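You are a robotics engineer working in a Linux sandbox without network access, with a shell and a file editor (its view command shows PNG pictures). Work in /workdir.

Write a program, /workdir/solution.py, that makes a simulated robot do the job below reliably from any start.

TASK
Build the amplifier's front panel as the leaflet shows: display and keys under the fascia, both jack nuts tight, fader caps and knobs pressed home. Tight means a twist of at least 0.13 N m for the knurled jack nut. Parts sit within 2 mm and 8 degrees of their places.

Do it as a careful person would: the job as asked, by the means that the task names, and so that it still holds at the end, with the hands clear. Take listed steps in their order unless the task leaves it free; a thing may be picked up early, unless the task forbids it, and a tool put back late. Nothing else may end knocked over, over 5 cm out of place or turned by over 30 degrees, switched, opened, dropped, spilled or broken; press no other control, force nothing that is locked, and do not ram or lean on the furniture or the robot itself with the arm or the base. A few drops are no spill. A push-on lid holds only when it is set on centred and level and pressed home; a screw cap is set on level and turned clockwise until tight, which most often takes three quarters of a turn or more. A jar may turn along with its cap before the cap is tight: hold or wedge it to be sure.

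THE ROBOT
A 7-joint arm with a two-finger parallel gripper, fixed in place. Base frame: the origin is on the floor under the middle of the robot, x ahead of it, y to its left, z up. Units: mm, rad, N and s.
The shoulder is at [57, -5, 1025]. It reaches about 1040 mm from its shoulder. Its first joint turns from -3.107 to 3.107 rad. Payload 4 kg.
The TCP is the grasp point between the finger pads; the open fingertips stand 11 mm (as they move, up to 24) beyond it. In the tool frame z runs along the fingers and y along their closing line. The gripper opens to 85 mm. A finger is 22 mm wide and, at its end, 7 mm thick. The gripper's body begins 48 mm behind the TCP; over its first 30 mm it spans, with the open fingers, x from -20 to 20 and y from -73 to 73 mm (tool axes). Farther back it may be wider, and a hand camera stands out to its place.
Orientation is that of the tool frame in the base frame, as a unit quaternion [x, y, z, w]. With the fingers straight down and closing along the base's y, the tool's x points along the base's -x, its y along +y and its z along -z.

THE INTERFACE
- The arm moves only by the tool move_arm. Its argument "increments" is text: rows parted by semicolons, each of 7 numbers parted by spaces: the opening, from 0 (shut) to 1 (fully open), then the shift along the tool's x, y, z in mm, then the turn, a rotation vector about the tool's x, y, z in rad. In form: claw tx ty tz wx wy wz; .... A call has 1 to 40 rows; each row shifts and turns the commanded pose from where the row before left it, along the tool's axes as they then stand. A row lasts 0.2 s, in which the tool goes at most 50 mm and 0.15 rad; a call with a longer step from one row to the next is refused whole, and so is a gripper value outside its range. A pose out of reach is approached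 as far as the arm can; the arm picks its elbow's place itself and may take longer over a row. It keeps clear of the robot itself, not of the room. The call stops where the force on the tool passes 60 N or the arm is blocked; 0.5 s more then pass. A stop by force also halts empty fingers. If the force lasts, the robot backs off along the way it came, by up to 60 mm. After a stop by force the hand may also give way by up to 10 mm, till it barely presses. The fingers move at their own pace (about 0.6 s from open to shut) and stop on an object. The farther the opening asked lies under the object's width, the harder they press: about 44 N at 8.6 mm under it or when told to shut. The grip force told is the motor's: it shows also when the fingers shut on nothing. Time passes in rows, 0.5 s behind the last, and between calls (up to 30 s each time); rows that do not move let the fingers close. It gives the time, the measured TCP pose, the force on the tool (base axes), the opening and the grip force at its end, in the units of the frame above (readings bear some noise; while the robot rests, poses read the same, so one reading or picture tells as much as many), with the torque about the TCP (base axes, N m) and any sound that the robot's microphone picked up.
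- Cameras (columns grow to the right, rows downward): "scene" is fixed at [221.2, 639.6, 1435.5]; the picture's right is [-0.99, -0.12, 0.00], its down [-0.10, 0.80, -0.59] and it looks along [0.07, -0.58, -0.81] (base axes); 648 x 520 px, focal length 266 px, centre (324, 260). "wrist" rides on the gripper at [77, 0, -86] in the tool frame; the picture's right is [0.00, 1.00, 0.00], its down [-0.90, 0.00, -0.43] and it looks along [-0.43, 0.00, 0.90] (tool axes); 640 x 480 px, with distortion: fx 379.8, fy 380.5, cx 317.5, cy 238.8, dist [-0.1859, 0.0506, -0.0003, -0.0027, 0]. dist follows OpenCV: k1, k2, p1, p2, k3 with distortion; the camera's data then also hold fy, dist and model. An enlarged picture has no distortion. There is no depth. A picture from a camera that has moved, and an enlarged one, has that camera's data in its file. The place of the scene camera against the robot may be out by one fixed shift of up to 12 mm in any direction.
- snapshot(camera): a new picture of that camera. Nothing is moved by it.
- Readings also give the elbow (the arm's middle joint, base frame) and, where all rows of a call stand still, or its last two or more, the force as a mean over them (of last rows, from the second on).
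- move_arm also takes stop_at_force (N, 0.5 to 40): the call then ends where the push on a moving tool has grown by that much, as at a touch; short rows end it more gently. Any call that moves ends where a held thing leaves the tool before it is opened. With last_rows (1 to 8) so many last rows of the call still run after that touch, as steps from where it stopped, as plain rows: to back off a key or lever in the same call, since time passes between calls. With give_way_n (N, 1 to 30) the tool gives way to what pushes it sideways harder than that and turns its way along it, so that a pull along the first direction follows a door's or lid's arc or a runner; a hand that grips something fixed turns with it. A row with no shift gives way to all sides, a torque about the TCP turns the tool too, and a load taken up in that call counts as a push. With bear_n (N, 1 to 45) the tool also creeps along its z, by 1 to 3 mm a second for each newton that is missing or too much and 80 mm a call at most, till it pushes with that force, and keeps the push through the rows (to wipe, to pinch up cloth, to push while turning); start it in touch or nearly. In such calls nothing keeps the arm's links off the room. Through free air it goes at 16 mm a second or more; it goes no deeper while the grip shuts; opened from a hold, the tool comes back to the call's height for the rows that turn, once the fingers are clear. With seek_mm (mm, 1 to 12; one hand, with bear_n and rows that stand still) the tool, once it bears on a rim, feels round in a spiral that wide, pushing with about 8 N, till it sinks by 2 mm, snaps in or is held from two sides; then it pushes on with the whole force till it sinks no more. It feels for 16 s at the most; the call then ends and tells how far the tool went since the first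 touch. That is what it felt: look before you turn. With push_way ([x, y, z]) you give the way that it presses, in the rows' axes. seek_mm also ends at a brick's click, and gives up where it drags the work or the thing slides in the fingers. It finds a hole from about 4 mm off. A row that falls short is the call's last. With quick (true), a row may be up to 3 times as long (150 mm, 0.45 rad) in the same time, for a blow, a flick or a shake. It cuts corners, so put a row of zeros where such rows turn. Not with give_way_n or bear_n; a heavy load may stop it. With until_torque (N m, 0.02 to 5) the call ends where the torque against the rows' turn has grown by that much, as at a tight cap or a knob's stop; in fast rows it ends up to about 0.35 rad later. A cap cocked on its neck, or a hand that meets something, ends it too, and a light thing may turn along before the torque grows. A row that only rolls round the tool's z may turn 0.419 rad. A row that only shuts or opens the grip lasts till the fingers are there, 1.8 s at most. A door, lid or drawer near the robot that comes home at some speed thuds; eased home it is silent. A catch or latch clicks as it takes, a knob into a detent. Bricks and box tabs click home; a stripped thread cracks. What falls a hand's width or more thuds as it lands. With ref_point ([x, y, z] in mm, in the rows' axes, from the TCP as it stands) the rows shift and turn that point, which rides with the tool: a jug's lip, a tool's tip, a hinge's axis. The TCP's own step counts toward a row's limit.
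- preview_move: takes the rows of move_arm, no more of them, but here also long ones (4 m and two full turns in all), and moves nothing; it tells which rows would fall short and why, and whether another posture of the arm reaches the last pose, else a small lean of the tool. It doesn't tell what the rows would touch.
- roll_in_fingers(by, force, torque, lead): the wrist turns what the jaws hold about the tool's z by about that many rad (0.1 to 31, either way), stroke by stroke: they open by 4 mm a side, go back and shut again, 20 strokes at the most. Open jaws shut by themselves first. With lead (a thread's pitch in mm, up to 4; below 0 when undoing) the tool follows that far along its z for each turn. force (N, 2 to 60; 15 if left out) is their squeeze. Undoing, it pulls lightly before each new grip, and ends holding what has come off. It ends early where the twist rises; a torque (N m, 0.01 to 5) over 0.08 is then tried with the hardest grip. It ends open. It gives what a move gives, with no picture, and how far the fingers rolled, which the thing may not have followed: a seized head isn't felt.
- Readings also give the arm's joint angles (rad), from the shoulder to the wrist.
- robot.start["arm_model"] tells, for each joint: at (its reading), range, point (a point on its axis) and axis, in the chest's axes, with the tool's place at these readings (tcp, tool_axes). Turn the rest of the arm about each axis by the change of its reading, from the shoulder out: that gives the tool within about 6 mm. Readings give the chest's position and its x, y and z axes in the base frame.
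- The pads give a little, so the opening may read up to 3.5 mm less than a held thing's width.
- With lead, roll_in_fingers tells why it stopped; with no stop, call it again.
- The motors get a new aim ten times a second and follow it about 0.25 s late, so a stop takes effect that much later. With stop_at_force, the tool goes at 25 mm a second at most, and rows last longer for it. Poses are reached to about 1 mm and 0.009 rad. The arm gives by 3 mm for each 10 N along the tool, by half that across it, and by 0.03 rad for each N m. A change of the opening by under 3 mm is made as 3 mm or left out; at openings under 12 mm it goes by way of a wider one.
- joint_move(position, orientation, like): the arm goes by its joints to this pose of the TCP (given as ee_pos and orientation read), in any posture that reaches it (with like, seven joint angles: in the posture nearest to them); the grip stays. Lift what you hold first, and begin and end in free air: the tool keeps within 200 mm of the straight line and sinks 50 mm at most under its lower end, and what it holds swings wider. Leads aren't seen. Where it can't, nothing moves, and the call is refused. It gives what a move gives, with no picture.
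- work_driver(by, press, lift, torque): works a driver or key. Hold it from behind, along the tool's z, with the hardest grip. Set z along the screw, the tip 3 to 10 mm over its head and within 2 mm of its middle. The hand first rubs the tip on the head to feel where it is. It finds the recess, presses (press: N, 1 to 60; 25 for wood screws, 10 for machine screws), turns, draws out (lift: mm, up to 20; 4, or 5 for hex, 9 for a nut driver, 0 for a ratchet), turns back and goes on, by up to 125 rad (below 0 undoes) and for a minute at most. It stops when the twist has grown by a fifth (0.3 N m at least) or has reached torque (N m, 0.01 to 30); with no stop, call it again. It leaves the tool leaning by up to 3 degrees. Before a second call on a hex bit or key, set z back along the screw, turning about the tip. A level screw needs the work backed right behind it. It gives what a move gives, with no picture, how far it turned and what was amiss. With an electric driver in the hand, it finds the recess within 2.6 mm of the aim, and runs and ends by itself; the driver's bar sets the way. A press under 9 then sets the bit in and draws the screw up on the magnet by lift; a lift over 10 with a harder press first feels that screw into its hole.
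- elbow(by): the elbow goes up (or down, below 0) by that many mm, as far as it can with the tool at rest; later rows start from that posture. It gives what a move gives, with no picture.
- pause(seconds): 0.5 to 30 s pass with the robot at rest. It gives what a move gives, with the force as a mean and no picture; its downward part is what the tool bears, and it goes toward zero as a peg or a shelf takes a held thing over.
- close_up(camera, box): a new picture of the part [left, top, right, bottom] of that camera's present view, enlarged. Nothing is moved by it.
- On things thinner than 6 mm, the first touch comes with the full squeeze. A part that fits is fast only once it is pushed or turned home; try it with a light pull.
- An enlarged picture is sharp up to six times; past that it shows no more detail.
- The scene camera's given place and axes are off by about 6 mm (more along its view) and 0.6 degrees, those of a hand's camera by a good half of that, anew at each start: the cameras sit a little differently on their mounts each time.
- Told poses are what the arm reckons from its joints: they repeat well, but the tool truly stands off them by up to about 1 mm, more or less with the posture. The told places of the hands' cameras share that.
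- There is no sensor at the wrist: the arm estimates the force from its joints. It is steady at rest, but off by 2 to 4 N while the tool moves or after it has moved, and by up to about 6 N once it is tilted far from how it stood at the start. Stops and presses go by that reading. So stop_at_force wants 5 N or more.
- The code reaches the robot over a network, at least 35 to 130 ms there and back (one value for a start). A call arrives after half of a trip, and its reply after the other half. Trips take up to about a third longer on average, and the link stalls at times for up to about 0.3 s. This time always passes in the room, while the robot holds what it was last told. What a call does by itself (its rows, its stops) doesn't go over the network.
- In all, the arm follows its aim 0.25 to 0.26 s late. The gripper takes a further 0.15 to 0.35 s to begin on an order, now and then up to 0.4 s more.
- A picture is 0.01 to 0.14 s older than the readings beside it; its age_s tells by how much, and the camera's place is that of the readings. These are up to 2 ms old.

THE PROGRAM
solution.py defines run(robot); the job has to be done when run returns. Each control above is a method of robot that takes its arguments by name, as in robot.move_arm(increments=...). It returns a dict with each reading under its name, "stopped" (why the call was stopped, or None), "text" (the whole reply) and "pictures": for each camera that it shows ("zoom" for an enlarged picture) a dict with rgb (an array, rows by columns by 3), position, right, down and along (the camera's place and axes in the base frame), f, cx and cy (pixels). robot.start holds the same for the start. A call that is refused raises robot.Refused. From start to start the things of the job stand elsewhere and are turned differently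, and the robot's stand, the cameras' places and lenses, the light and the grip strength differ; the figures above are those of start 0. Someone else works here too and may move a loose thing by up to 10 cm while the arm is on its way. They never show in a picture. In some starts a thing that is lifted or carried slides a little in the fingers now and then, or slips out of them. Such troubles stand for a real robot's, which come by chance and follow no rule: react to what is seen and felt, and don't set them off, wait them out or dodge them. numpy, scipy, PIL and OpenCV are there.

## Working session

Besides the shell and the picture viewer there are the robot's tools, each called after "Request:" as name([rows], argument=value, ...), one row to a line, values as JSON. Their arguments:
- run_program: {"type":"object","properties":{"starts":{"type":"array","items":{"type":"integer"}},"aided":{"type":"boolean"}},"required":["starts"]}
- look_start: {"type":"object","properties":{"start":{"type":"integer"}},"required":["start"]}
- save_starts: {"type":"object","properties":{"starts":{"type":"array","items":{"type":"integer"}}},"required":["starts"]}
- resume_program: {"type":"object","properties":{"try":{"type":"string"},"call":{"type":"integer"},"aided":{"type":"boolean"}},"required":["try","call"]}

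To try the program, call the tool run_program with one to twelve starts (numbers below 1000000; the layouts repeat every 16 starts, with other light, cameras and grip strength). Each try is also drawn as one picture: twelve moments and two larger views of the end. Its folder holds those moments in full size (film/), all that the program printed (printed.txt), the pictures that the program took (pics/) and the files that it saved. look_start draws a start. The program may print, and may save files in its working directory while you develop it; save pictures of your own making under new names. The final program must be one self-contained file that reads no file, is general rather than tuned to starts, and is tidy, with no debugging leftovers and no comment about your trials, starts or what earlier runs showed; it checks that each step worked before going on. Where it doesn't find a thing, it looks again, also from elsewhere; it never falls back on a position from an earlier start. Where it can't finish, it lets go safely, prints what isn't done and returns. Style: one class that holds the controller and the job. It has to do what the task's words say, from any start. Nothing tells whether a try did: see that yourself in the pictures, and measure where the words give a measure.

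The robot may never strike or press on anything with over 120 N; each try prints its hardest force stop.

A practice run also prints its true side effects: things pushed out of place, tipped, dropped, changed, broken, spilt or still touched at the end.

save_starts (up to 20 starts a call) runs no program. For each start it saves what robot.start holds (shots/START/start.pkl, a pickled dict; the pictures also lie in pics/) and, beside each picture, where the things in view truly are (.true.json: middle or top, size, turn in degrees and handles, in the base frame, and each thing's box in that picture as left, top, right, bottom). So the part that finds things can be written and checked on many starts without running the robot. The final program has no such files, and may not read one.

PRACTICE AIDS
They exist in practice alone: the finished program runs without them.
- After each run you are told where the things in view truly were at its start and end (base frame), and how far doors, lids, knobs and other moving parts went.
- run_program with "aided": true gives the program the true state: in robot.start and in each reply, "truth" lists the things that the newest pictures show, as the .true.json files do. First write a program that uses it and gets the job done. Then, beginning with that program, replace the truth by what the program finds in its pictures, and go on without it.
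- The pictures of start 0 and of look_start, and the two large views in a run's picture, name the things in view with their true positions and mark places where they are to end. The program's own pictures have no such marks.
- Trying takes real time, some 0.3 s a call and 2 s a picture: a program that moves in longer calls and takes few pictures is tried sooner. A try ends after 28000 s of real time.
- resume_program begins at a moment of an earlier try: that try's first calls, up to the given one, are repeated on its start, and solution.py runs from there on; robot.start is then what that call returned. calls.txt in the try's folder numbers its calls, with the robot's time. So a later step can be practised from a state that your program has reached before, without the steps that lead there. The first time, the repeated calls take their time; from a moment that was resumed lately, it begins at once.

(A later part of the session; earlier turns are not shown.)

Request:
run_program(starts=[48,50,51,52,53,54,55,57,59,61,62,63], aided=true)

```text
start 48: the program ran to its end; ended at 1272 s after 833 calls; force stops 0; side effects: none; picture: runs/022_start48/film.png
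truly, at the start (base frame, mm): fascia plate middle [499.0, 289.0, 766.0], turned -39.0 degrees; display module middle [319.0, 229.0, 749.0], turned 131.0 degrees; key cap middle [368.0, 612.0, 758.0], turned 7.0 degrees; key cap middle [393.0, 570.0, 758.0], turned -39.0 degrees; key cap middle [431.0, 538.0, 758.0], turned -34.0 degrees; key cap middle [339.0, 543.0, 758.0], turned -44.0 degrees; key cap middle [400.0, 519.0, 758.0], turned -86.0 degrees; knurled jack nut middle [273.0, 487.0, 753.0], turned -39.0 degrees; knurled jack nut middle [323.0, 446.0, 753.0], turned -39.0 degrees; fader cap middle [354.0, 311.0, 756.0], turned -3.0 degrees; fader cap middle [384.0, 283.0, 756.0], turned -75.0 degrees; fader cap middle [439.0, 216.0, 756.0], turned -35.0 degrees; fader cap middle [481.0, 181.0, 756.0], turned -43.0 degrees; fader cap middle [524.0, 146.0, 756.0], turned -39.0 degrees; tone knob middle [721.0, 205.0, 758.0], turned -39.0 degrees; tone knob middle [758.0, 148.0, 758.0], turned -39.0 degrees
truly, at the end (base frame, mm): fascia plate middle [582.0, 390.0, 802.0], turned -39.0 degrees; display module middle [539.0, 454.0, 783.0], turned -39.0 degrees; key cap middle [500.0, 486.0, 787.0], turned -130.0 degrees; key cap middle [505.0, 425.0, 787.0], turned -39.0 degrees; key cap middle [525.0, 409.0, 787.0], turned 140.0 degrees; key cap middle [545.0, 392.0, 787.0], turned -130.0 degrees; key cap middle [565.0, 376.0, 787.0], turned 140.0 degrees; knurled jack nut middle [478.0, 447.0, 792.0], turned -66.0 degrees; knurled jack nut middle [658.0, 300.0, 792.0], turned -98.0 degrees; fader cap middle [593.0, 405.0, 796.0], turned -39.0 degrees; fader cap middle [655.0, 367.0, 796.0], turned 141.0 degrees; fader cap middle [608.0, 386.0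, 796.0], turned -39.0 degrees; fader cap middle [631.0, 376.0, 796.0], turned -40.0 degrees; fader cap middle [579.0, 426.0, 796.0], turned -39.0 degrees; tone knob middle [588.0, 357.0, 799.0], turned -40.0 degrees; tone knob middle [611.0, 338.0, 799.0], turned -54.0 degrees
The front panel is built.

start 50: the program ran to its end; ended at 1020 s after 682 calls; force stops 0; side effects: none; picture: runs/022_start50/film.png
truly, at the start (base frame, mm): fascia plate middle [312.0, 455.0, 766.0], turned 2.0 degrees; display module middle [-50.0, 437.0, 753.0], turned 45.0 degrees; key cap middle [-3.0, 594.0, 758.0], turned -3.0 degrees; key cap middle [47.0, 596.0, 758.0], turned 2.0 degrees; key cap middle [97.0, 598.0, 758.0], turned 7.0 degrees; key cap middle [24.0, 540.0, 758.0], turned -3.0 degrees; key cap middle [74.0, 542.0, 758.0], turned 2.0 degrees; knurled jack nut middle [12.0, 455.0, 753.0], turned 2.0 degrees; knurled jack nut middle [69.0, 445.0, 753.0], turned 61.0 degrees; fader cap middle [220.0, 361.0, 756.0], turned -16.0 degrees; fader cap middle [260.0, 358.0, 756.0], turned 2.0 degrees; fader cap middle [303.0, 365.0, 756.0], turned -86.0 degrees; fader cap middle [370.0, 362.0, 756.0], turned -2.0 degrees; fader cap middle [425.0, 364.0, 756.0], turned 2.0 degrees; tone knob middle [534.0, 537.0, 758.0], turned 2.0 degrees; tone knob middle [600.0, 520.0, 758.0], turned 2.0 degrees
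truly, at the end (base frame, mm): fascia plate middle [307.0, 586.0, 802.0], turned 2.0 degrees; display module middle [233.0, 605.0, 783.0], turned 2.0 degrees; key cap middle [183.0, 603.0, 787.0], turned -88.0 degrees; key cap middle [227.0, 561.0, 787.0], turned 2.0 degrees; key cap middle [253.0, 562.0, 787.0], turned 2.0 degrees; key cap middle [278.0, 563.0, 787.0], turned -88.0 degrees; key cap middle [304.0, 564.0, 787.0], turned -88.0 degrees; knurled jack nut middle [424.0, 568.0, 792.0], turned -35.0 degrees; knurled jack nut middle [193.0, 560.0, 792.0], turned 34.0 degrees; fader cap middle [378.0, 616.0, 796.0], turned 2.0 degrees; fader cap middle [282.0, 611.0, 796.0], turned 2.0 degrees; fader cap middle [306.0, 604.0, 796.0], turned -178.0 degrees; fader cap middle [330.0, 600.0, 796.0], turned 2.0 degrees; fader cap middle [354.0, 607.0, 796.0], turned 2.0 degrees; tone knob middle [334.0, 565.0, 799.0], turned 17.0 degrees; tone knob middle [364.0, 566.0, 799.0], turned -11.0 degrees
The front panel is built.

start 51: the program ran to its end; ended at 1298 s after 773 calls; force stops 0; side effects: none; picture: runs/022_start51/film.png
truly, at the start (base frame, mm): fascia plate middle [607.0, 174.0, 766.0], turned -44.0 degrees; display module middle [542.0, 551.0, 747.0], turned 103.0 degrees; key cap middle [498.0, 487.0, 758.0], turned 8.0 degrees; key cap middle [524.0, 462.0, 758.0], turned -44.0 degrees; key cap middle [560.0, 428.0, 758.0], turned -39.0 degrees; key cap middle [448.0, 446.0, 758.0], turned -3.0 degrees; key cap middle [504.0, 405.0, 758.0], turned -44.0 degrees; knurled jack nut middle [399.0, 405.0, 753.0], turned 112.0 degrees; knurled jack nut middle [445.0, 344.0, 753.0], turned -44.0 degrees; fader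 cap middle [462.0, 182.0, 756.0], turned -48.0 degrees; fader cap middle [501.0, 144.0, 756.0], turned -44.0 degrees; fader cap middle [531.0, 118.0, 756.0], turned -104.0 degrees; fader cap middle [581.0, 67.0, 756.0], turned -48.0 degrees; fader cap middle [620.0, 29.0, 756.0], turned -44.0 degrees; tone knob middle [821.0, 72.0, 758.0], turned -44.0 degrees; tone knob middle [854.0, 12.0, 758.0], turned -44.0 degrees
truly, at the end (base frame, mm): fascia plate middle [693.0, 266.0, 802.0], turned -45.0 degrees; display module middle [657.0, 334.0, 783.0], turned -45.0 degrees; key cap middle [621.0, 370.0, 787.0], turned -45.0 degrees; key cap middle [620.0, 309.0, 787.0], turned 44.0 degrees; key cap middle [638.0, 291.0, 787.0], turned -45.0 degrees; key cap middle [657.0, 272.0, 787.0], turned -136.0 degrees; key cap middle [675.0, 254.0, 787.0], turned -135.0 degrees; knurled jack nut middle [596.0, 333.0, 792.0], turned 85.0 degrees; knurled jack nut middle [760.0, 169.0, 792.0], turned -101.0 degrees; fader cap middle [763.0, 236.0, 796.0], turned -46.0 degrees; fader cap middle [694.0, 303.0, 796.0], turned -45.0 degrees; fader cap middle [705.0, 280.0, 796.0], turned 134.0 degrees; fader cap middle [719.0, 260.0, 796.0], turned -45.0 degrees; fader cap middle [741.0, 248.0, 796.0], turned -45.0 degrees; tone knob middle [696.0, 233.0, 799.0], turned -43.0 degrees; tone knob middle [717.0, 212.0, 799.0], turned -59.0 degrees
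The front panel is built.

start 52: the program ran to its end; ended at 49 s after 14 calls; force stops 0; side effects: none; picture: runs/022_start52/film.png
truly, at the start (base frame, mm): fascia plate middle [581.0, 187.0, 766.0], turned -47.0 degrees; display module middle [370.0, 185.0, 747.0], turned -39.0 degrees; key cap middle [480.0, 517.0, 758.0], turned -52.0 degrees; key cap middle [514.0, 480.0, 758.0], turned -47.0 degrees; key cap middle [548.0, 443.0, 758.0], turned -42.0 degrees; key cap middle [457.0, 461.0, 758.0], turned -52.0 degrees; key cap middle [492.0, 406.0, 758.0], turned 148.0 degrees; knurled jack nut middle [385.0, 414.0, 753.0], turned -47.0 degrees; knurled jack nut middle [429.0, 367.0, 753.0], turned -47.0 degrees; fader cap middle [436.0, 203.0, 756.0], turned -51.0 degrees; fader cap middle [474.0, 163.0, 756.0], turned -47.0 degrees; fader cap middle [511.0, 123.0, 756.0], turned -43.0 degrees; fader cap middle [548.0, 82.0, 756.0], turned -51.0 degrees; fader cap middle [566.0, 48.0, 756.0], turned -157.0 degrees; tone knob middle [789.0, 73.0, 758.0], turned -47.0 degrees; tone knob middle [830.0, -2.0, 758.0], turned 22.0 degrees
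truly, at the end (base frame, mm): fascia plate middle [581.0, 187.0, 766.0], turned -47.0 degrees; display module middle [370.0, 185.0, 747.0], turned -39.0 degrees; key cap middle [480.0, 517.0, 758.0], turned -52.0 degrees; key cap middle [514.0, 480.0, 758.0], turned -47.0 degrees; key cap middle [548.0, 443.0, 758.0], turned -42.0 degrees; key cap middle [457.0, 461.0, 758.0], turned -52.0 degrees; key cap middle [492.0, 406.0, 758.0], turned 148.0 degrees; knurled jack nut middle [385.0, 414.0, 753.0], turned -47.0 degrees; knurled jack nut middle [429.0, 367.0, 753.0], turned -47.0 degrees; fader cap middle [436.0, 203.0, 756.0], turned -51.0 degrees; fader cap middle [474.0, 163.0, 756.0], turned -47.0 degrees; fader cap middle [511.0, 123.0, 756.0], turned -43.0 degrees; fader cap middle [548.0, 82.0, 756.0], turned -51.0 degrees; fader cap middle [566.0, 48.0, 756.0], turned -157.0 degrees; tone knob middle [789.0, 73.0, 758.0], turned -47.0 degrees; tone knob middle [830.0, -2.0, 758.0], turned 22.0 degrees
Stopped: it found no way there; nothing moved. Not done: display, blue key, green key, yellow key, white key, red key, fascia, nut 1, nut 2, fader cap 1, fader cap 2, fader cap 3, fader cap 4, fader cap 5, blue tone knob, green tone knob, red tone knob, volume knob.

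start 53: the program ran to its end; ended at 1025 s after 674 calls; force stops 0; side effects: none; picture: runs/022_start53/film.png
truly, at the start (base frame, mm): fascia plate middle [529.0, 132.0, 766.0], turned -51.0 degrees; display module middle [383.0, 434.0, 758.0], turned 31.0 degrees; key cap middle [448.0, 466.0, 758.0], turned -56.0 degrees; key cap middle [480.0, 428.0, 758.0], turned -51.0 degrees; key cap middle [512.0, 389.0, 758.0], turned -46.0 degrees; key cap middle [422.0, 412.0, 758.0], turned -56.0 degrees; key cap middle [453.0, 374.0, 758.0], turned -51.0 degrees; knurled jack nut middle [380.0, 334.0, 753.0], turned 22.0 degrees; fader cap middle [386.0, 156.0, 756.0], turned -55.0 degrees; fader cap middle [421.0, 114.0, 756.0], turned -51.0 degrees; fader cap middle [456.0, 71.0, 756.0], turned -47.0 degrees; fader cap middle [491.0, 29.0, 756.0], turned -55.0 degrees; fader cap middle [519.0, 5.0, 756.0], turned 154.0 degrees; tone knob middle [730.0, 6.0, 758.0], turned -51.0 degrees; tone knob middle [756.0, -57.0, 758.0], turned -51.0 degrees; tone knob middle [678.0, -57.0, 758.0], turned -51.0 degrees
truly, at the end (base frame, mm): fascia plate middle [630.0, 215.0, 802.0], turned -50.0 degrees; display module middle [600.0, 285.0, 783.0], turned -51.0 degrees; key cap middle [569.0, 324.0, 787.0], turned -140.0 degrees; key cap middle [561.0, 264.0, 787.0], turned -50.0 degrees; key cap middle [578.0, 244.0, 787.0], turned -50.0 degrees; key cap middle [594.0, 224.0, 787.0], turned -140.0 degrees; key cap middle [611.0, 203.0, 787.0], turned -140.0 degrees; knurled jack nut middle [687.0, 111.0, 792.0], turned -111.0 degrees; knurled jack nut middle [540.0, 290.0, 792.0], turned -8.0 degrees; fader cap middle [635.0,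 250.0, 796.0], turned -50.0 degrees; fader cap middle [644.0, 227.0, 796.0], turned -50.0 degrees; fader cap middle [655.0, 205.0, 796.0], turned -50.0 degrees; fader cap middle [676.0, 191.0, 796.0], turned -50.0 degrees; fader cap middle [697.0, 177.0, 796.0], turned 130.0 degrees; tone knob middle [630.0, 180.0, 799.0], turned -36.0 degrees; tone knob middle [649.0, 157.0, 799.0], turned -65.0 degrees
The front panel is built.

start 54: the program ran to its end; ended at 1118 s after 732 calls; force stops 1, the hardest at 60 N; side effects: none; picture: runs/022_start54/film.png
truly, at the start (base frame, mm): fascia plate middle [318.0, 400.0, 766.0], turned -6.0 degrees; display module middle [108.0, 304.0, 758.0], turned -156.0 degrees; key cap middle [126.0, 572.0, 758.0], turned -1.0 degrees; key cap middle [79.0, 517.0, 758.0], turned 81.0 degrees; knurled jack nut middle [86.0, 436.0, 753.0], turned -6.0 degrees; fader cap middle [198.0, 317.0, 756.0], turned -10.0 degrees; fader cap middle [253.0, 311.0, 756.0], turned -6.0 degrees; fader cap middle [307.0, 305.0, 756.0], turned -2.0 degrees; fader cap middle [362.0, 299.0, 756.0], turned -10.0 degrees; fader cap middle [417.0, 293.0, 756.0], turned -6.0 degrees; tone knob middle [550.0, 449.0, 758.0], turned -6.0 degrees; tone knob middle [605.0, 429.0, 758.0], turned 80.0 degrees; tone knob middle [556.0, 358.0, 758.0], turned 136.0 degrees; volume knob middle [557.0, 511.0, 759.0], turned 126.0 degrees; blue job board middle [322.0, 434.0, 749.0], turned -6.0 degrees; control board middle [332.0, 529.0, 776.0], turned -6.0 degrees
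truly, at the end (base frame, mm): fascia plate middle [332.0, 531.0, 802.0], turned -6.0 degrees; display module middle [261.0, 560.0, 783.0], turned -6.0 degrees; key cap middle [212.0, 566.0, 787.0], turned -96.0 degrees; key cap middle [249.0, 517.0, 787.0], turned -6.0 degrees; key cap middle [274.0, 515.0, 787.0], turned -96.0 degrees; key cap middle [300.0, 512.0, 787.0], turned 174.0 degrees; key cap middle [326.0, 509.0, 787.0], turned -7.0 degrees; knurled jack nut middle [445.0, 496.0, 792.0], turned -63.0 degrees; knurled jack nut middle [215.0, 521.0, 792.0], turned -34.0 degrees; fader cap middle [333.0, 548.0, 796.0], turned -6.0 degrees; fader cap middle [310.0, 559.0, 796.0], turned -6.0 degrees; fader cap middle [357.0, 541.0, 796.0], turned -6.0 degrees; fader cap middle [381.0, 545.0, 796.0], turned -7.0 degrees; fader cap middle [406.0, 550.0, 796.0], turned -6.0 degrees; tone knob middle [356.0, 505.0, 799.0], turned 9.0 degrees; tone knob middle [386.0, 502.0, 799.0], turned 63.0 degrees
The front panel is built.

start 55: the program ran to its end; ended at 1034 s after 681 calls; force stops 0; side effects: none; picture: runs/022_start55/film.png
truly, at the start (base frame, mm): fascia plate middle [564.0, 163.0, 766.0], turned -42.0 degrees; display module middle [358.0, 157.0, 753.0], turned -70.0 degrees; key cap middle [432.0, 482.0, 758.0], turned -47.0 degrees; key cap middle [469.0, 448.0, 758.0], turned -42.0 degrees; key cap middle [507.0, 415.0, 758.0], turned -37.0 degrees; key cap middle [414.0, 424.0, 758.0], turned -47.0 degrees; key cap middle [451.0, 391.0, 758.0], turned -42.0 degrees; knurled jack nut middle [346.0, 370.0, 753.0], turned -42.0 degrees; knurled jack nut middle [377.0, 337.0, 753.0], turned -75.0 degrees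; fader cap middle [433.0, 156.0, 756.0], turned -116.0 degrees; fader cap middle [483.0, 128.0, 756.0], turned 128.0 degrees; fader cap middle [500.0, 92.0, 756.0], turned -38.0 degrees; fader cap middle [542.0, 56.0, 756.0], turned -46.0 degrees; fader cap middle [589.0, 34.0, 756.0], turned -41.0 degrees; tone knob middle [782.0, 70.0, 758.0], turned -42.0 degrees; tone knob middle [817.0, 12.0, 758.0], turned -42.0 degrees
truly, at the end (base frame, mm): fascia plate middle [651.0, 261.0, 802.0], turned -41.0 degrees; display module middle [610.0, 326.0, 783.0], turned -42.0 degrees; key cap middle [573.0, 360.0, 787.0], turned -132.0 degrees; key cap middle [575.0, 299.0, 787.0], turned -42.0 degrees; key cap middle [594.0, 282.0, 787.0], turned -42.0 degrees; key cap middle [614.0, 264.0, 787.0], turned -132.0 degrees; key cap middle [633.0, 247.0, 787.0], turned -132.0 degrees; knurled jack nut middle [723.0, 167.0, 792.0], turned -84.0 degrees; knurled jack nut middle [550.0, 322.0, 792.0], turned -103.0 degrees; fader cap middle [723.0, 235.0, 796.0], turned 138.0 degrees; fader cap middle [650.0, 297.0, 796.0], turned 139.0 degrees; fader cap middle [662.0, 275.0, 796.0], turned -42.0 degrees; fader cap middle [677.0, 255.0, 796.0], turned -42.0 degrees; fader cap middle [699.0, 245.0, 796.0], turned -42.0 degrees; tone knob middle [656.0, 227.0, 799.0], turned -26.0 degrees; tone knob middle [678.0, 207.0, 799.0], turned -56.0 degrees
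The front panel is built.

start 57: the program ran to its end; ended at 752 s after 397 calls; force stops 0; side effects: none; picture: runs/022_start57/film.png
truly, at the start (base frame, mm): fascia plate middle [622.0, 138.0, 766.0], turned -47.0 degrees; display module middle [403.0, 172.0, 753.0], turned 29.0 degrees; key cap middle [518.0, 466.0, 758.0], turned -52.0 degrees; key cap middle [553.0, 430.0, 758.0], turned -47.0 degrees; key cap middle [606.0, 395.0, 758.0], turned 82.0 degrees; key cap middle [506.0, 419.0, 758.0], turned -163.0 degrees; key cap middle [551.0, 378.0, 758.0], turned 50.0 degrees; knurled jack nut middle [421.0, 343.0, 753.0], turned -171.0 degrees; knurled jack nut middle [468.0, 316.0, 753.0], turned -47.0 degrees; fader cap middle [480.0, 177.0, 756.0], turned 132.0 degrees; fader cap middle [511.0, 143.0, 756.0], turned -74.0 degrees; fader cap middle [554.0, 94.0, 756.0], turned -21.0 degrees; fader cap middle [591.0, 33.0, 756.0], turned -51.0 degrees; fader cap middle [629.0, -7.0, 756.0], turned -47.0 degrees; tone knob middle [831.0, 26.0, 758.0], turned -47.0 degrees; tone knob middle [861.0, -35.0, 758.0], turned -47.0 degrees
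truly, at the end (base frame, mm): fascia plate middle [709.0, 221.0, 802.0], turned -50.0 degrees; display module middle [679.0, 291.0, 783.0], turned -50.0 degrees; key cap middle [647.0, 330.0, 787.0], turned -140.0 degrees; key cap middle [640.0, 269.0, 787.0], turned -50.0 degrees; key cap middle [656.0, 249.0, 787.0], turned -50.0 degrees; key cap middle [673.0, 229.0, 787.0], turned 130.0 degrees; key cap middle [689.0, 209.0, 787.0], turned -50.0 degrees; knurled jack nut middle [766.0, 117.0, 794.0], turned 69.0 degrees; knurled jack nut middle [618.0, 296.0, 792.0], turned -79.0 degrees; fader cap middle [479.0, 177.0, 756.0], turned 132.0 degrees; fader cap middle [510.0, 143.0, 756.0], turned -74.0 degrees; fader cap middle [553.0, 94.0, 756.0], turned -21.0 degrees; fader cap middle [591.0, 33.0, 756.0], turned -51.0 degrees; fader cap middle [628.0, -7.0, 756.0], turned -47.0 degrees; tone knob middle [831.0, 26.0, 758.0], turned -47.0 degrees; tone knob middle [861.0, -35.0, 758.0], turned -47.0 degrees
Stopped: no brass jack nut was found. Not done: nut 2, fader cap 1, fader cap 2, fader cap 3, fader cap 4, fader cap 5, blue tone knob, green tone knob, red tone knob, volume knob.

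start 59: the program ran to its end; ended at 1542 s after 1092 calls; force stops 0; side effects: none; picture: runs/022_start59/film.png
truly, at the start (base frame, mm): fascia plate middle [560.0, 258.0, 766.0], turned -41.0 degrees; display module middle [419.0, 392.0, 758.0], turned 56.0 degrees; key cap middle [424.0, 575.0, 758.0], turned -46.0 degrees; key cap middle [462.0, 542.0, 758.0], turned -41.0 degrees; key cap middle [500.0, 509.0, 758.0], turned -36.0 degrees; key cap middle [407.0, 517.0, 758.0], turned -46.0 degrees; key cap middle [445.0, 484.0, 758.0], turned -41.0 degrees; knurled jack nut middle [349.0, 460.0, 753.0], turned -79.0 degrees; knurled jack nut middle [389.0, 420.0, 753.0], turned -41.0 degrees; fader cap middle [423.0, 276.0, 756.0], turned 23.0 degrees; fader cap middle [444.0, 244.0, 756.0], turned 104.0 degrees; fader cap middle [481.0, 237.0, 756.0], turned -141.0 degrees; fader cap middle [550.0, 163.0, 756.0], turned 157.0 degrees; fader cap middle [582.0, 137.0, 756.0], turned -32.0 degrees; tone knob middle [779.0, 167.0, 758.0], turned -41.0 degrees; tone knob middle [815.0, 110.0, 758.0], turned -41.0 degrees
truly, at the end (base frame, mm): fascia plate middle [647.0, 358.0, 802.0], turned -41.0 degrees; display module middle [605.0, 423.0, 783.0], turned -41.0 degrees; key cap middle [567.0, 455.0, 787.0], turned 139.0 degrees; key cap middle [570.0, 395.0, 787.0], turned -41.0 degrees; key cap middle [590.0, 378.0, 787.0], turned -41.0 degrees; key cap middle [609.0, 361.0, 787.0], turned -131.0 degrees; key cap middle [629.0, 343.0, 787.0], turned -131.0 degrees; knurled jack nut middle [719.0, 265.0, 792.0], turned -134.0 degrees; knurled jack nut middle [544.0, 417.0, 792.0], turned -58.0 degrees; fader cap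 middle [672.0, 352.0, 796.0], turned -41.0 degrees; fader cap middle [644.0, 393.0, 796.0], turned 139.0 degrees; fader cap middle [657.0, 372.0, 796.0], turned 139.0 degrees; fader cap middle [695.0, 342.0, 796.0], turned 138.0 degrees; fader cap middle [718.0, 332.0, 796.0], turned 139.0 degrees; tone knob middle [651.0, 324.0, 799.0], turned -41.0 degrees; tone knob middle [674.0, 304.0, 799.0], turned -54.0 degrees
The front panel is built.

start 61: the program ran to its end; ended at 1378 s after 868 calls; force stops 0; side effects: none; picture: runs/022_start61/film.png
truly, at the start (base frame, mm): fascia plate middle [540.0, 156.0, 766.0], turned -49.0 degrees; display module middle [263.0, 257.0, 752.0], turned -120.0 degrees; key cap middle [451.0, 489.0, 758.0], turned -54.0 degrees; key cap middle [484.0, 451.0, 758.0], turned -49.0 degrees; key cap middle [517.0, 413.0, 758.0], turned -44.0 degrees; key cap middle [426.0, 434.0, 758.0], turned -54.0 degrees; key cap middle [459.0, 397.0, 758.0], turned -49.0 degrees; knurled jack nut middle [352.0, 378.0, 753.0], turned 153.0 degrees; knurled jack nut middle [394.0, 341.0, 753.0], turned -49.0 degrees; fader cap middle [396.0, 178.0, 756.0], turned -53.0 degrees; fader cap middle [432.0, 136.0, 756.0], turned -49.0 degrees; fader cap middle [468.0, 94.0, 756.0], turned -45.0 degrees; fader cap middle [485.0, 45.0, 756.0], turned 47.0 degrees; fader cap middle [540.0, 11.0, 756.0], turned -49.0 degrees; tone knob middle [743.0, 35.0, 758.0], turned -49.0 degrees; tone knob middle [746.0, -24.0, 758.0], turned 84.0 degrees
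truly, at the end (base frame, mm): fascia plate middle [641.0, 241.0, 802.0], turned -49.0 degrees; display module middle [609.0, 311.0, 783.0], turned -49.0 degrees; key cap middle [576.0, 349.0, 787.0], turned -139.0 degrees; key cap middle [570.0, 289.0, 787.0], turned -49.0 degrees; key cap middle [587.0, 269.0, 787.0], turned -48.0 degrees; key cap middle [604.0, 249.0, 787.0], turned -138.0 degrees; key cap middle [621.0, 230.0, 787.0], turned -138.0 degrees; knurled jack nut middle [548.0, 314.0, 792.0], turned 109.0 degrees; knurled jack nut middle [699.0, 138.0, 792.0], turned -101.0 degrees; fader cap middle [708.0, 205.0, 796.0], turned -49.0 degrees; fader cap middle [644.0, 277.0, 796.0], turned -49.0 degrees; fader cap middle [653.0, 253.0, 796.0], turned -49.0 degrees; fader cap middle [665.0, 232.0, 796.0], turned -49.0 degrees; fader cap middle [686.0, 218.0, 796.0], turned -49.0 degrees; tone knob middle [640.0, 207.0, 799.0], turned -50.0 degrees; tone knob middle [660.0, 184.0, 799.0], turned 68.0 degrees
The front panel is built.

start 62: the program ran to its end; ended at 1258 s after 786 calls; force stops 0; side effects: none; picture: runs/022_start62/film.png
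truly, at the start (base frame, mm): fascia plate middle [574.0, 240.0, 766.0], turned -45.0 degrees; display module middle [305.0, 324.0, 754.0], turned 67.0 degrees; key cap middle [477.0, 572.0, 758.0], turned -125.0 degrees; key cap middle [495.0, 530.0, 758.0], turned -45.0 degrees; key cap middle [531.0, 495.0, 758.0], turned -40.0 degrees; key cap middle [455.0, 512.0, 758.0], turned 82.0 degrees; key cap middle [474.0, 473.0, 758.0], turned -45.0 degrees; knurled jack nut middle [368.0, 459.0, 753.0], turned -45.0 degrees; knurled jack nut middle [434.0, 418.0, 753.0], turned -86.0 degrees; fader cap middle [439.0, 260.0, 756.0], turned -48.0 degrees; fader cap middle [465.0, 242.0, 756.0], turned -79.0 degrees; fader cap middle [507.0, 173.0, 756.0], turned -41.0 degrees; fader cap middle [546.0, 134.0, 756.0], turned -49.0 degrees; fader cap middle [578.0, 111.0, 756.0], turned 36.0 degrees; tone knob middle [787.0, 135.0, 758.0], turned -45.0 degrees; tone knob middle [827.0, 63.0, 758.0], turned 7.0 degrees
truly, at the end (base frame, mm): fascia plate middle [667.0, 334.0, 802.0], turned -45.0 degrees; display module middle [630.0, 401.0, 783.0], turned -45.0 degrees; key cap middle [594.0, 436.0, 787.0], turned 135.0 degrees; key cap middle [593.0, 376.0, 787.0], turned -45.0 degrees; key cap middle [611.0, 357.0, 787.0], turned -45.0 degrees; key cap middle [630.0, 339.0, 787.0], turned -45.0 degrees; key cap middle [648.0, 321.0, 787.0], turned -135.0 degrees; knurled jack nut middle [734.0, 236.0, 792.0], turned -116.0 degrees; knurled jack nut middle [569.0, 400.0, 792.0], turned -99.0 degrees; fader cap middle [714.0, 315.0, 796.0], turned -45.0 degrees; fader cap middle [692.0, 327.0, 796.0], turned 135.0 degrees; fader cap middle [737.0, 304.0, 796.0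], turned 135.0 degrees; fader cap middle [679.0, 347.0, 796.0], turned -45.0 degrees; fader cap middle [667.0, 370.0, 796.0], turned 135.0 degrees; tone knob middle [670.0, 300.0, 799.0], turned -44.0 degrees; tone knob middle [691.0, 279.0, 799.0], turned -7.0 degrees
The front panel is built.

start 63: the program ran to its end; ended at 1029 s after 682 calls; force stops 0; side effects: none; picture: runs/022_start63/film.png
truly, at the start (base frame, mm): fascia plate middle [415.0, -176.0, 766.0], turned -86.0 degrees; display module middle [442.0, 177.0, 753.0], turned -110.0 degrees; key cap middle [541.0, 145.0, 758.0], turned -91.0 degrees; key cap middle [544.0, 95.0, 758.0], turned -86.0 degrees; key cap middle [548.0, 45.0, 758.0], turned -81.0 degrees; key cap middle [488.0, 115.0, 758.0], turned -91.0 degrees; key cap middle [491.0, 66.0, 758.0], turned -86.0 degrees; knurled jack nut middle [391.0, 138.0, 753.0], turned 21.0 degrees; knurled jack nut middle [398.0, 47.0, 753.0], turned 87.0 degrees; fader cap middle [316.0, -47.0, 756.0], turned 175.0 degrees; fader cap middle [331.0, -108.0, 756.0], turned 33.0 degrees; fader cap middle [328.0, -167.0, 756.0], turned -61.0 degrees; fader cap middle [331.0, -222.0, 756.0], turned 155.0 degrees; fader cap middle [342.0, -276.0, 756.0], turned 86.0 degrees; tone knob middle [506.0, -395.0, 758.0], turned -86.0 degrees; tone knob middle [491.0, -461.0, 758.0], turned -86.0 degrees
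truly, at the end (base frame, mm): fascia plate middle [545.0, -166.0, 802.0], turned -85.0 degrees; display module middle [561.0, -91.0, 783.0], turned -85.0 degrees; key cap middle [557.0, -41.0, 787.0], turned -175.0 degrees; key cap middle [516.0, -86.0, 787.0], turned -85.0 degrees; key cap middle [518.0, -112.0, 787.0], turned -85.0 degrees; key cap middle [520.0, -138.0, 787.0], turned -176.0 degrees; key cap middle [523.0, -164.0, 787.0], turned -175.0 degrees; knurled jack nut middle [532.0, -284.0, 792.0], turned -42.0 degrees; knurled jack nut middle [514.0, -53.0, 792.0], turned 59.0 degrees; fader cap middle [568.0, -212.0, 796.0], turned 95.0 degrees; fader cap middle [578.0, -235.0, 796.0], turned -85.0 degrees; fader cap middle [560.0, -188.0, 796.0], turned -85.0 degrees; fader cap middle [563.0, -164.0, 796.0], turned 95.0 degrees; fader cap middle [569.0, -139.0, 796.0], turned 95.0 degrees; tone knob middle [525.0, -194.0, 799.0], turned -71.0 degrees; tone knob middle [527.0, -224.0, 799.0], turned -101.0 degrees
The front panel is built.
```

```bash
cd /workdir && python dev/brief.py 022 2>&1 | cut -c1-400
```

```text
#### 022_start48
0 display c28: d.59 [no plan] plan4.92 t.51 g66.0 ~ h.56/68 p-1.4/6 d.67 [no plan] plan2.10 ~ t.68 g66.0 h.54/65 p0.3/7 ~ d.74 plan3.54 ~ t.80 g66.0 h.61/84 p4.5/20 chk.71/4.6 p0.7/24! chk.70/0.4
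10 fader c477: t.88 g15.9 [** call 489 move_arm stopped in row 10: the held thing left the tool; the commanded pose is now the measured one w 0.0 [446.0, 320.3, 873.1]] t.83 g15.9 h.91/78 p3.4/1 p-0.1/29! chk.67/0.7
13 fader c587: SURVEY [no plan] plan3.19 t.72 g12.0 h.74/40 p0.4/5 [no plan] plan3.16 t.93 g12.0 h.90/74 p0.5/6 t.80 g15.9 h.92/79 p2.0/1 p0.9/30! chk.64/1.1
17 volume c771: t.81 g31.5 h.59/32 p13.6/10 h.52/28 p6.1/0 p1.6/19 chk.65/2.1 p1.3/18! chk.60/1.7
#### 022_start50
0 display c28: [astray [ 1.41 0.46 -5.36 6.6 -56.02 -2.91] [1.389,] ~ [astray [ 8.72 0.74 -20.4 3.37 -40.66 4.01] [1.316,] d.82 ~ t.83 g22.4 h.73/90 p4.5/22 p0.1/25! chk.69/0.2
#### 022_start51
0 display c28: d.71 [no plan] t.75 g66.0 h.95/104 p0.1/7 d.75 plan4.94 t.75 g66.0 h.62/85 p4.4/14 chk.75/4.2 p1.2/12! chk.73/0.2
8 nut c344: t.65 g18.0 h.57/42 p6.0/10 Tno Tno Tno T6: Tno Tno Tno T3: Tno T3: T3: (-101.0,792.0) (-101.0,792.0) PANEL.51 chk.62/-0.2
17 volume c715: t.69 g31.2 h.62/20 p7.0/2 p1.9/18 chk.60/-0.2 p3.4/34! chk.65/-1.2
#### 022_start52
#### 022_start53
17 volume c621: t.74 g31.7 h.60/33 p7.0/0 p2.1/19 chk.64/1.7 p1.3/31! chk.60/1.4
#### 022_start54
0 display c28: d.89 plan2.01 t.91 g66.0 h.65/90 p4.1/16 chk.65/4.9 [** call 71 move_arm stopped in row 3: the force on the tool passed its limit at 60 N (the readings are from after the stop); the commanded pose is now] p4.7/20 chk.74/0.2
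16 red c634: t.86 g17.6 h.75/61 PANEL.59 p14.1/10 h.78/63 PANEL.55 p3.9/-1 p-1.8/28! chk.89/1.8
17 volume c677: t.70 g32.0 h.41/23 p6.6/1 p1.5/20 chk.71/3.5 p1.6/26! chk.64/2.4
#### 022_start55
17 volume c629: t.69 g32.1 h.43/23 p6.6/1 p2.0/19 chk.62/1.9 p1.3/17! chk.73/1.4
#### 022_start57
8 nut c300: t.59 g17.6 ~ h.51/38 p5.9/9 [** call 351 move_arm stopped in row 20: the held thing left the tool; the commanded pose is now the measured one w 0.0 [776.1, 133.6, 817.4]] (165.0,795.0) (63.0,794.0) PANEL.25 chk.12/3.7 SURVEY SURVEY SURVEY
#### 022_start59
4 white c144: t.00 SURVEY t.61 g14.1 h.88/64 p1.5/1 p0.3/14! chk.73/0.6
5 red c194: t.78 g14.1 [** call 204 move_arm stopped in row 13: the held thing left the tool; the commanded pose is now the measured one heard: thud w 0.0 [526.1, 488.8, 872.] SURVEY t.81 g14.1 h.92/67 p1.7/0 p-0.0/12! chk.77/0.5
13 fader c558: t.93 g15.9 [** call 568 move_arm stopped in row 7: the held thing left the tool; the commanded pose is now the measured one heard: thud w 0.0 [632.0, 219.3, 872.0] SURVEY plan3.88 t.92 g15.9 h.83/70 p6.4/10 h.85/71 p6.5/9 p6.4/10 p6.5/10 p7.0/9 p7.2/10 p6.5/10 p6.4/10 h.85/71 p10.0/10 p10.6/10 p7.0/11 p7.0/10 p6.8/11 p10.2/11 ~ h.82/69 p0.5/5 plan3.88 t.95 g15.9 h.90/76 p5.0/10 p4.2
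17 volume c893: t.49 g31.4 h.54/27 p14.8/10 h.57/28 p14.7/10 p14.6/11 p14.6/10 p14.7/9 p14.5/9 p14.7/10 p14.8/10 h.48/24 p14.7/11 p14.7/10 p14.5/10 p14.7/10 p14.4/10 p14.5/10 h.54/27 p-0.1/7 t.63 g31.4 h.60/32 p6.8/1 p1.4/18 chk.64/1.6 p2.9/24! chk.75/0.1
#### 022_start61
0 display c28: d.81 plan2.49 t.84 g66.0 [** call 44 move_arm stopped in row 9: the held thing left the tool; the commanded pose is now the measured one heard: thud w 14.8 [406.5, 275.1, 872.6] d.10 SURVEY d.51 [no plan] plan2.17 t.45 g66.0 h.37/44 p0.3/5 ~ d.76 [no plan] plan3.81 t.86 g66.0 h.72/88 p1.5/6 d.65 [no plan] plan2.16 t.45 g66.0 h.51/62 p1.8/8 d.51 t.40 d.72 plan4.21 t.83 g66.0 h.67/93 
6 fascia c327: g7.6 [** call 340 move_arm stopped in row 17: the held thing left the tool; the commanded pose is now the measured one w 0.0 [460.7, 285.3, 861.7]] s.57 SURVEY g7.6 p0.7/9 ~ s.83
17 volume c815: t.66 g31.6 h.47/26 p7.1/1 p2.1/19 chk.82/2.7 p0.7/32! chk.84/1.5
#### 022_start62
17 volume c672: t.76 g31.9 h.52/25 p13.3/10 h.52/25 p3.7/-2 p1.5/19 chk.61/3.0 p2.9/33 [** call 738 move_arm stopped in row 1: the arm was blocked; the commanded pose is now the measured one w 0.0 [756.2, 266.3, 836.3]] [HARD False] [astray [-1.68 -0.98 3.75 1.99 -0.01 0.15] [0.309, ] chk.44/2.1 p2.7/32 [** call 758 move_arm stopped in row 1: the arm was blocked; the commanded pose is now the meas
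#### 022_start63
5 red c190: t.78 g14.1 h.69/50 [SLID] p1.4/4 p-0.1/14! chk.69/0.3
17 volume c632: t.76 g31.7 h.41/23 p7.6/2 p1.4/20 chk.59/2.7 p1.2/28! chk.64/1.9
```

```bash
cd /workdir && cat dev/p4_arm.py dev/xh.py dev/xa.py; cat runs/022_start52/notes.txt
```

```text
# ---------------------------------------------------------------- the arm

FULL_OPENING = 85.0
UPPER_ARM, FOREARM, HAND = 420.8, 314.4, 309.5
NEAR_REACH, FAR_REACH = 272.0, 716.0
CLEAR_HEIGHT = 125.0
TAKE_GAP, RELEASE_GAP = 11, 5
NUT_OPENING, NUT_GRIP = 24, tip_reach(18) - 3.5
TIGHT_TWIST, TWIST_DOUBT = 0.13, 0.09
HARDEST_PRESS = 53.0
DOWN = rigid(np.diag([-1.0, 1.0, -1.0]))


def pointing_down(yaw, pitch=0.0):
    """The tool's axes when its camera looks toward yaw; pitch swings the fingers toward the camera."""
    return turn(z=yaw) @ DOWN @ turn(y=pitch)


def righted(pose):
    """The tool's pose, leaning by 0.3 rad at most."""
    axis = unit(np.cross(UP, pose[:3, 2]))
    return rigid((turn(*axis * max(0.0, lean(pose @ DOWN) - 0.3)) @ pose)[:3, :3], pose[:3, 3])


def increments(poses, claws):
    rows = [(claw, *six_of(inverse(a) @ b)) for claw, a, b in zip(claws, poses, poses[1:])]
    return "; ".join(" ".join(f"{value:.5f}" for value in row) for row in rows)


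class PanelBuilder:
    """Controls the robot and does the job."""

    def __init__(self, robot):
        self.robot = robot
        self.reading = robot.start
        self.aim = self.tool
        self.claw = min(1.0, robot.start["width"] / FULL_OPENING)
        joints = robot.start["arm_model"]["point"]
        self.shoulder = np.array([*joints[0][:2], joints[1][2]]) + robot.start["chest position"]
        self.lens = view_of(robot.start["pictures"]["wrist"])
        self.mounts = [inverse(self.tool) @ self.lens.told]
        self.mount_error = np.eye(4)
        self.panel = self.fascia = self.display = self.load = None
        self.covered = self.snapped = False
        self.unloaded = np.zeros(3)
        self.loose, self.mounted = [], []

    # ------------------------------------------------------------ moving

    @property
    def tool(self):
        return rigid(Rotation.from_quat(self.reading["orientation"]).as_matrix(), self.reading["ee_pos"])

    def wrist_of(self, pose):
        return pose[:3, 3] - HAND * pose[:3, 2] - self.shoulder

    def posture(self, pose):
        """The joint angles at a pose, with the elbow straight over the line from shoulder to wrist."""
        x, y, z = wrist = self.wrist_of(pose)
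        distance, bearing = np.linalg.norm(wrist), math.atan2(y, x)
        elbow = math.acos(np.clip((distance ** 2 - UPPER_ARM ** 2 - FOREARM ** 2) / (2 * UPPER_ARM * FOREARM), -1, 1))
        upper = math.acos(z / distance) - math.atan2(FOREARM * math.sin(elbow), UPPER_ARM + FOREARM * math.cos(elbow))
        hand = turn(y=-upper - elbow) @ turn(z=-bearing) @ pose
        return [bearing, upper, 0.0, elbow, -math.atan2(hand[1, 2], hand[0, 2]), lean(hand),
                math.atan2(hand[2, 1], hand[2, 0])]

    def overreach(self, pose):
        """1 if the wrist would lie too far out or be bent too much, -1 if too close in or too little, else 0."""
        distance = np.linalg.norm(self.wrist_of(pose))
        if not NEAR_REACH < distance < FAR_REACH:
            return np.sign(distance - NEAR_REACH)
        twist, bend = self.posture(pose)[4:6]
        return 1 if bend > 1.95 else -int(math.sin(bend) * math.cos(twist) < 0.12)

    def leaned_into_reach(self, pose, pivot):
        axis = unit(np.cross(pivot - self.shoulder, UP))
        swing = shift(*pivot) @ turn(*(axis * 0.01 * self.overreach(pose))) @ shift(*-pivot)
        for _ in range(70):
            if not self.overreach(pose):
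                break
            pose = swing @ pose
        return pose

    def strain(self, pose):
        """How awkward a pose is for the arm; infinite beyond its limits."""
        if lean(pose @ DOWN) > 1.2 or self.overreach(pose):
            return np.inf
        elbow, _, bend, roll = self.posture(pose)[3:]
        near_limits = np.maximum([0.6 - elbow, 2 * (bend - 1.75), 4 * (abs(roll) - 2.6)], 0)
        return np.inf if abs(roll) > 2.94 else lean(pose @ DOWN) + 0.04 * roll ** 2 + near_limits.sum()

    def take_posture(self, pose):
        self.reading = self.robot.joint_move(position=pose[:3, 3].tolist(), like=self.posture(pose),
                                             orientation=Rotation.from_matrix(pose[:3, :3]).as_quat().tolist())
        self.aim = pose

    def yaw_between(self, start, end):
        """The turn about the upright from one pose to another, the way round that the last joint allows."""
        first, last = self.posture(start), self.posture(end)
        rough = last[6] - first[6] + wrap(last[0] - first[0])
        return rough + six_of(end @ inverse(turn(z=rough) @ start))[5]

    def path(self, start, end, stride=30.0, swing=0.12):
        """Poses on the line from start to end."""
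        yaw = self.yaw_between(start, end)
        tilt = six_of(end @ inverse(turn(z=yaw) @ start))[3:]
        way = end[:3, 3] - start[:3, 3]
        count = max(1, math.ceil(max(np.linalg.norm(way) / stride, np.linalg.norm(tilt + yaw * UP) / swing)))
        return [rigid((turn(*tilt * t) @ turn(z=yaw * t) @ start)[:3, :3], start[:3, 3] + way * t)
                for t in np.arange(1, count + 1) / count]

    def follow(self, poses, claws=None, **options):
        """Run the arm's aim through the poses; true if nothing stopped it."""
        claws = claws or [self.claw] * len(poses)
        self.claw = claws[-1]
        for first in range(0, len(poses), 40):
            rows = [self.aim] + poses[first:first + 40]
            self.reading = self.robot.move_arm(increments=increments(rows, claws[first:]), **options)
            for sound in re.findall(r"\b(snap|pop)\b", self.reading["text"]):
                self.snapped = sound == "snap"
            self.aim = self.tool if self.reading["stopped"] else rows[-1]
            if self.reading["stopped"]:
                return False
        return True

    def move(self, *stations, stride=30.0, swing=0.12, **options):
        """Move through free air, and take the arm's lag into the aim; true if the arm got there."""
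        poses = [self.aim]
        for station in stations:
            poses += self.path(poses[-1], station, stride, swing)
        through = self.follow(poses[1:], **options)
        lag = six_of(inverse(self.aim) @ self.tool)
        astray = np.linalg.norm(lag[:3]) > 4 or np.linalg.norm(lag[3:]) > 0.04
        note("  astray", lag * S, self.reading["joint angles"]) if astray else None  #D
        self.aim = self.aim @ motion(lag * (1 if astray else 0.7))
        return through and not astray

    def settle(self, pose, stride=10.0):
        """Move to a pose and correct what the arm misses it by."""
        for _ in range(4):
            self.move(pose, stride=stride)
            if np.linalg.norm((self.tool - pose)[:3, 3] * [1, 1, 0.4]) < 0.45:
                break

    def way_over(self, goal, height):
        """Stations from here to a goal, at least so high over the job board between them."""
        level = max(self.aim[2, 3], goal[2, 3], self.panel[2, 3] + height)
        stations = [shift(z=level - pose[2, 3]) @ righted(pose) for pose in (self.aim, goal)] + [goal]
        return [self.leaned_into_reach(pose, pose[:3, 3]) for pose in stations]

    def travel(self, goal):
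        """Go to a pose over everything on the bench; where the arm's posture has drifted, take it anew."""
        arrived = self.move(*self.way_over(goal, CLEAR_HEIGHT))
        drift = np.subtract(self.reading["joint angles"], self.posture(self.tool))
        if not self.reading["stopped"] and (not arrived or np.abs(drift[4:]).max() > 0.7):
            note("  posture", drift)  #D
            lifted, over, goal = self.way_over(goal, 190)
            self.move(lifted)
            with contextlib.suppress(self.robot.Refused):
                self.take_posture(over)
            self.move(over, goal)

    def set_opening(self, opening):
        self.claw = float(np.clip(opening / FULL_OPENING, 0, 1))
        self.follow([self.aim])

    # ------------------------------------------------------------ looking

    @property
    def mount(self):
        """The hand camera's pose on the tool, as the robot tells it."""
        return self.mounts[0] @ motion(np.mean([six_of(inverse(self.mounts[0]) @ m) for m in self.mounts], 0))

    def look(self, point=None, width=None, opening=0.0):
        """A picture of the hand camera: all of it, or so many mm round a point."""
        if point is None:
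            picture = self.robot.snapshot(camera="wrist")["pictures"]["wrist"]
        else:
            seen = carry(inverse(self.tool @ self.mount @ self.mount_error), point)
            size = np.array(self.lens.rgb.shape[1::-1])
            half = size / 2 * min(1.0, self.lens.focal[0] * width / seen[2] / size[0])
            middle = np.clip(pixels(self.lens, seen), half, size - half)
            box = [int(value) for value in (*(middle - half), *(middle + half))]
            picture = self.robot.close_up(camera="wrist", box=box)["pictures"]["zoom"]
        view = view_of(picture)
        self.mounts.append(inverse(self.tool) @ view.told)
        view.opening = max(opening, self.reading["width"])
        view.tool = view.told @ inverse(self.mount)
        view.camera = view.told @ self.mount_error
        view.hand = moved(finger_hulls(view.opening, 0.0 if opening else 2.0), view.tool)
        return view

    def viewpoint(self, target, distance, yaw=-PI / 2, pitch=0.0, roll=0.0, rise=0.18):
        """A tool pose that shows a point, so far above the picture's middle; yaw is in the panel frame."""
        pose = rigid(self.panel[:3, :3]) @ pointing_down(yaw, pitch) @ turn(x=roll)
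        pose[:3, 3] = target - carry(pose @ self.mount, unit(np.array([0, -rise, 1])) * distance)
        return self.leaned_into_reach(pose, target)

    def find_panel(self):
        """Find the control board, first roughly and then by its edges."""
        views = [view_of(self.robot.start["pictures"]["scene"])]
        for x, distance in ((0, 400), (0, 460), (-120, 420), (120, 420), (0, 360)):
            self.panel = rough_panel(views)
            self.take_posture(self.viewpoint(carry(self.panel, (x, -60, 0)), distance, pitch=0.15))
            views.append(self.look())
            found = board_in(views[-1], board_in(views[-1], self.panel, 54).pose, 12)
            note("panel", round(found.support, 2), six_of(inverse(self.panel) @ found.pose) * S)  #D
            if found.support > 0.62:
                self.panel = found.pose
                return
        raise RuntimeError("the control board was not found")

    def calibrate(self):
        """Measure how the hand camera truly sits, and the panel frame, from views of the control board."""
        views, boards = [], []
        for distance in (190, 230):
            for yaw, pitch, roll in ((-PI, 0, 0), (-PI / 2, 0, 0.35), (-PI / 2, -0.4, 0), (-PI / 2, 0.3, 0),
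                                     (-PI / 2, 0, -0.35), (0, 0, 0), (-PI / 2, 0, 0)):
                self.move(self.viewpoint(carry(self.panel, (0, 0, 30)), distance, yaw, pitch, roll))
                view = self.look()
                board = board_in(view, self.panel, 18)
                note("cal %.2f" % board.support, end=" ")  #D
                if board.support > 0.68:
                    views.append(view)
                    boards.append(board)
            if len(views) >= 5:
                self.panel, self.mount_error = hand_eye(views, boards, self.panel)
                note(six_of(self.panel) * [1, 1, 1, 1e3, 1e3, 57.3], six_of(self.mount_error) * S)  #D
                return
        raise RuntimeError("the control board could not be measured")


import pickle,base64,zlib,time
np.set_printoptions(precision=2, suppress=True, linewidth=200)
S=np.array([1,1,1,1e3,1e3,1e3])
KINDS={k.name:k for k in SMALL_KINDS+(DISPLAY,)}
LOG=[]; CALLS=[0]; PICS=[0]
def note(*a,**k):
    with open('notes.txt','a') as f: print(*a,file=f,**k)
def keep(tag,view,**k):
    d={a:b for a,b in vars(view).items() if a not in('rgb','cache')}
    with open('log.pkl','ab') as f: pickle.dump(dict(tag=tag,view=d,**k),f)
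    LOG.append(0)
class Counted:
    def __init__(s,robot): s.r=robot; s.start=robot.start; s.Refused=robot.Refused; s.truth=None
    def __getattr__(s,name):
        def call(**k):
            CALLS[0]+=1; r=getattr(s.r,name)(**k)
            odd=[l for l in r['text'].split('\n') if l.startswith('heard') and l!='heard: snap']
            if r['stopped'] and 'until_torque' not in k or odd: note('  ** call',CALLS[0],name,r['stopped'],*odd,'w',r.get('width'),r.get('ee_pos'))
            if 'joint angles' in r:
                with open('joints.txt','a') as f: print(CALLS[0],r['clock'],'%.0f'%time.time(),*r['joint angles'],*r['ee_pos'],r['width'],*r['force'],file=f)
            if r.get('truth') and r.get('pictures'):
                s.truth=r['truth']
                with open('truth.pkl','ab') as f: pickle.dump((CALLS[0],r['truth']),f)
            return r
        return call
class Dev(PanelBuilder):
    skip=0; last=99
    def look(self,*a,**k):
        v=PanelBuilder.look(self,*a,**k); v.call=CALLS[0]; PICS[0]+=1; v.n=PICS[0]; open('npics','w').write(str(v.n)); return v
    def show(self,pose): return six_of(inverse(self.panel)@pose)*[1,1,1,57.3,57.3,57.3]
    def stock(self): return ' '.join('%s-%s%s(%.0f,%.0f)%.2f'%(t.colour[:3],t.kind.name[:3],'~'*(lean(t.pose)>.3),*carry(inverse(self.panel),middle_of(t))[:2],t.merit) for t in self.loose)
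    def tell(self,p):
        if p is None: return note('  no plan')
        T=[q@p.grasp.tool for q in (p.start,p.goal)]; g=p.grasp.tool
        note("  plan %.2f"%p.cost,p.grasp.width,"lean %.2f %.2f"%tuple(lean(t@DOWN) for t in T),"roll %.2f %.2f"%tuple(self.posture(t)[6] for t in T),"tip",carry(g,tip_reach(p.grasp.width)*UP),'to',self.show(p.goal)[:3])
    def spy(self):
        self.look(self.tool[:3,3],80)
        if self.robot.truth:
            t=min((t for t in self.robot.truth if 'nut' in t['name']),key=lambda t:np.linalg.norm(t['centre']-self.tool[:3,3]),default=None)
            note('  spy',t and (t['yaw'],t['centre'][2]))
    def prepare(self): self.find_panel(); self.calibrate(); self.survey()
    def checkpoint(self,left):
        n=len(self.steps())-len(left)
        if n>self.last: raise RuntimeError('END')
        note('==',n,left[0][0],'call',CALLS[0],'log',len(LOG),'t',self.reading['clock'],'cpu %.0f'%time.process_time())
        d={k:v for k,v in vars(self).items() if k not in('robot','reading','lens','loose','mounted','mounts')}
        d.update(skip=n,calls=CALLS[0],mounts=[self.mount]*30,lens={**vars(self.lens),'rgb':None,'cache':{}},loose=[{**vars(t),'kind':t.kind.name} for t in self.loose],mounted=[(k.name,p) for k,p in self.mounted])
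        pickle.dump(d,open('state%d.pkl'%n,'wb'))
def revive(d):
    b=Dev.__new__(Dev); vars(b).update(d); CALLS[0]=d['calls']
    b.lens=Record(**d['lens']); b.lens.rgb=np.zeros((480,640,3),np.float32)
    b.loose=[Record(**{**t,'kind':KINDS[t['kind']]}) for t in d['loose']]; b.mounted=[(KINDS[k],p) for k,p in d['mounted']]
    return b
def resumed(robot,state):
    b=revive(pickle.loads(zlib.decompress(base64.b64decode(state)))); b.robot=Counted(robot); b.reading=robot.start
    return b
def run(robot):
    Dev(Counted(robot)).build()
panel 0.12 [-30.92 -76.53  -0.54  -0.01   1.06 -33.65]
panel 0.16 [ 69.35 -40.23  19.98   0.48  -1.22  63.89]
panel 0.16 [ 62.06 -42.1    9.62   0.12  -1.55  59.08]
panel 0.24 [ -8.68 -55.82  19.14  -0.71   6.65  78.37]
  astray [-25.12  86.77 -71.19 232.45   4.51 452.63] [-1.485, 1.237, -0.201, 0.031, 0.552, 1.377, 2.51]
  posture [-0.    0.03 -0.2  -0.05  0.2   0.03  0.01]
```

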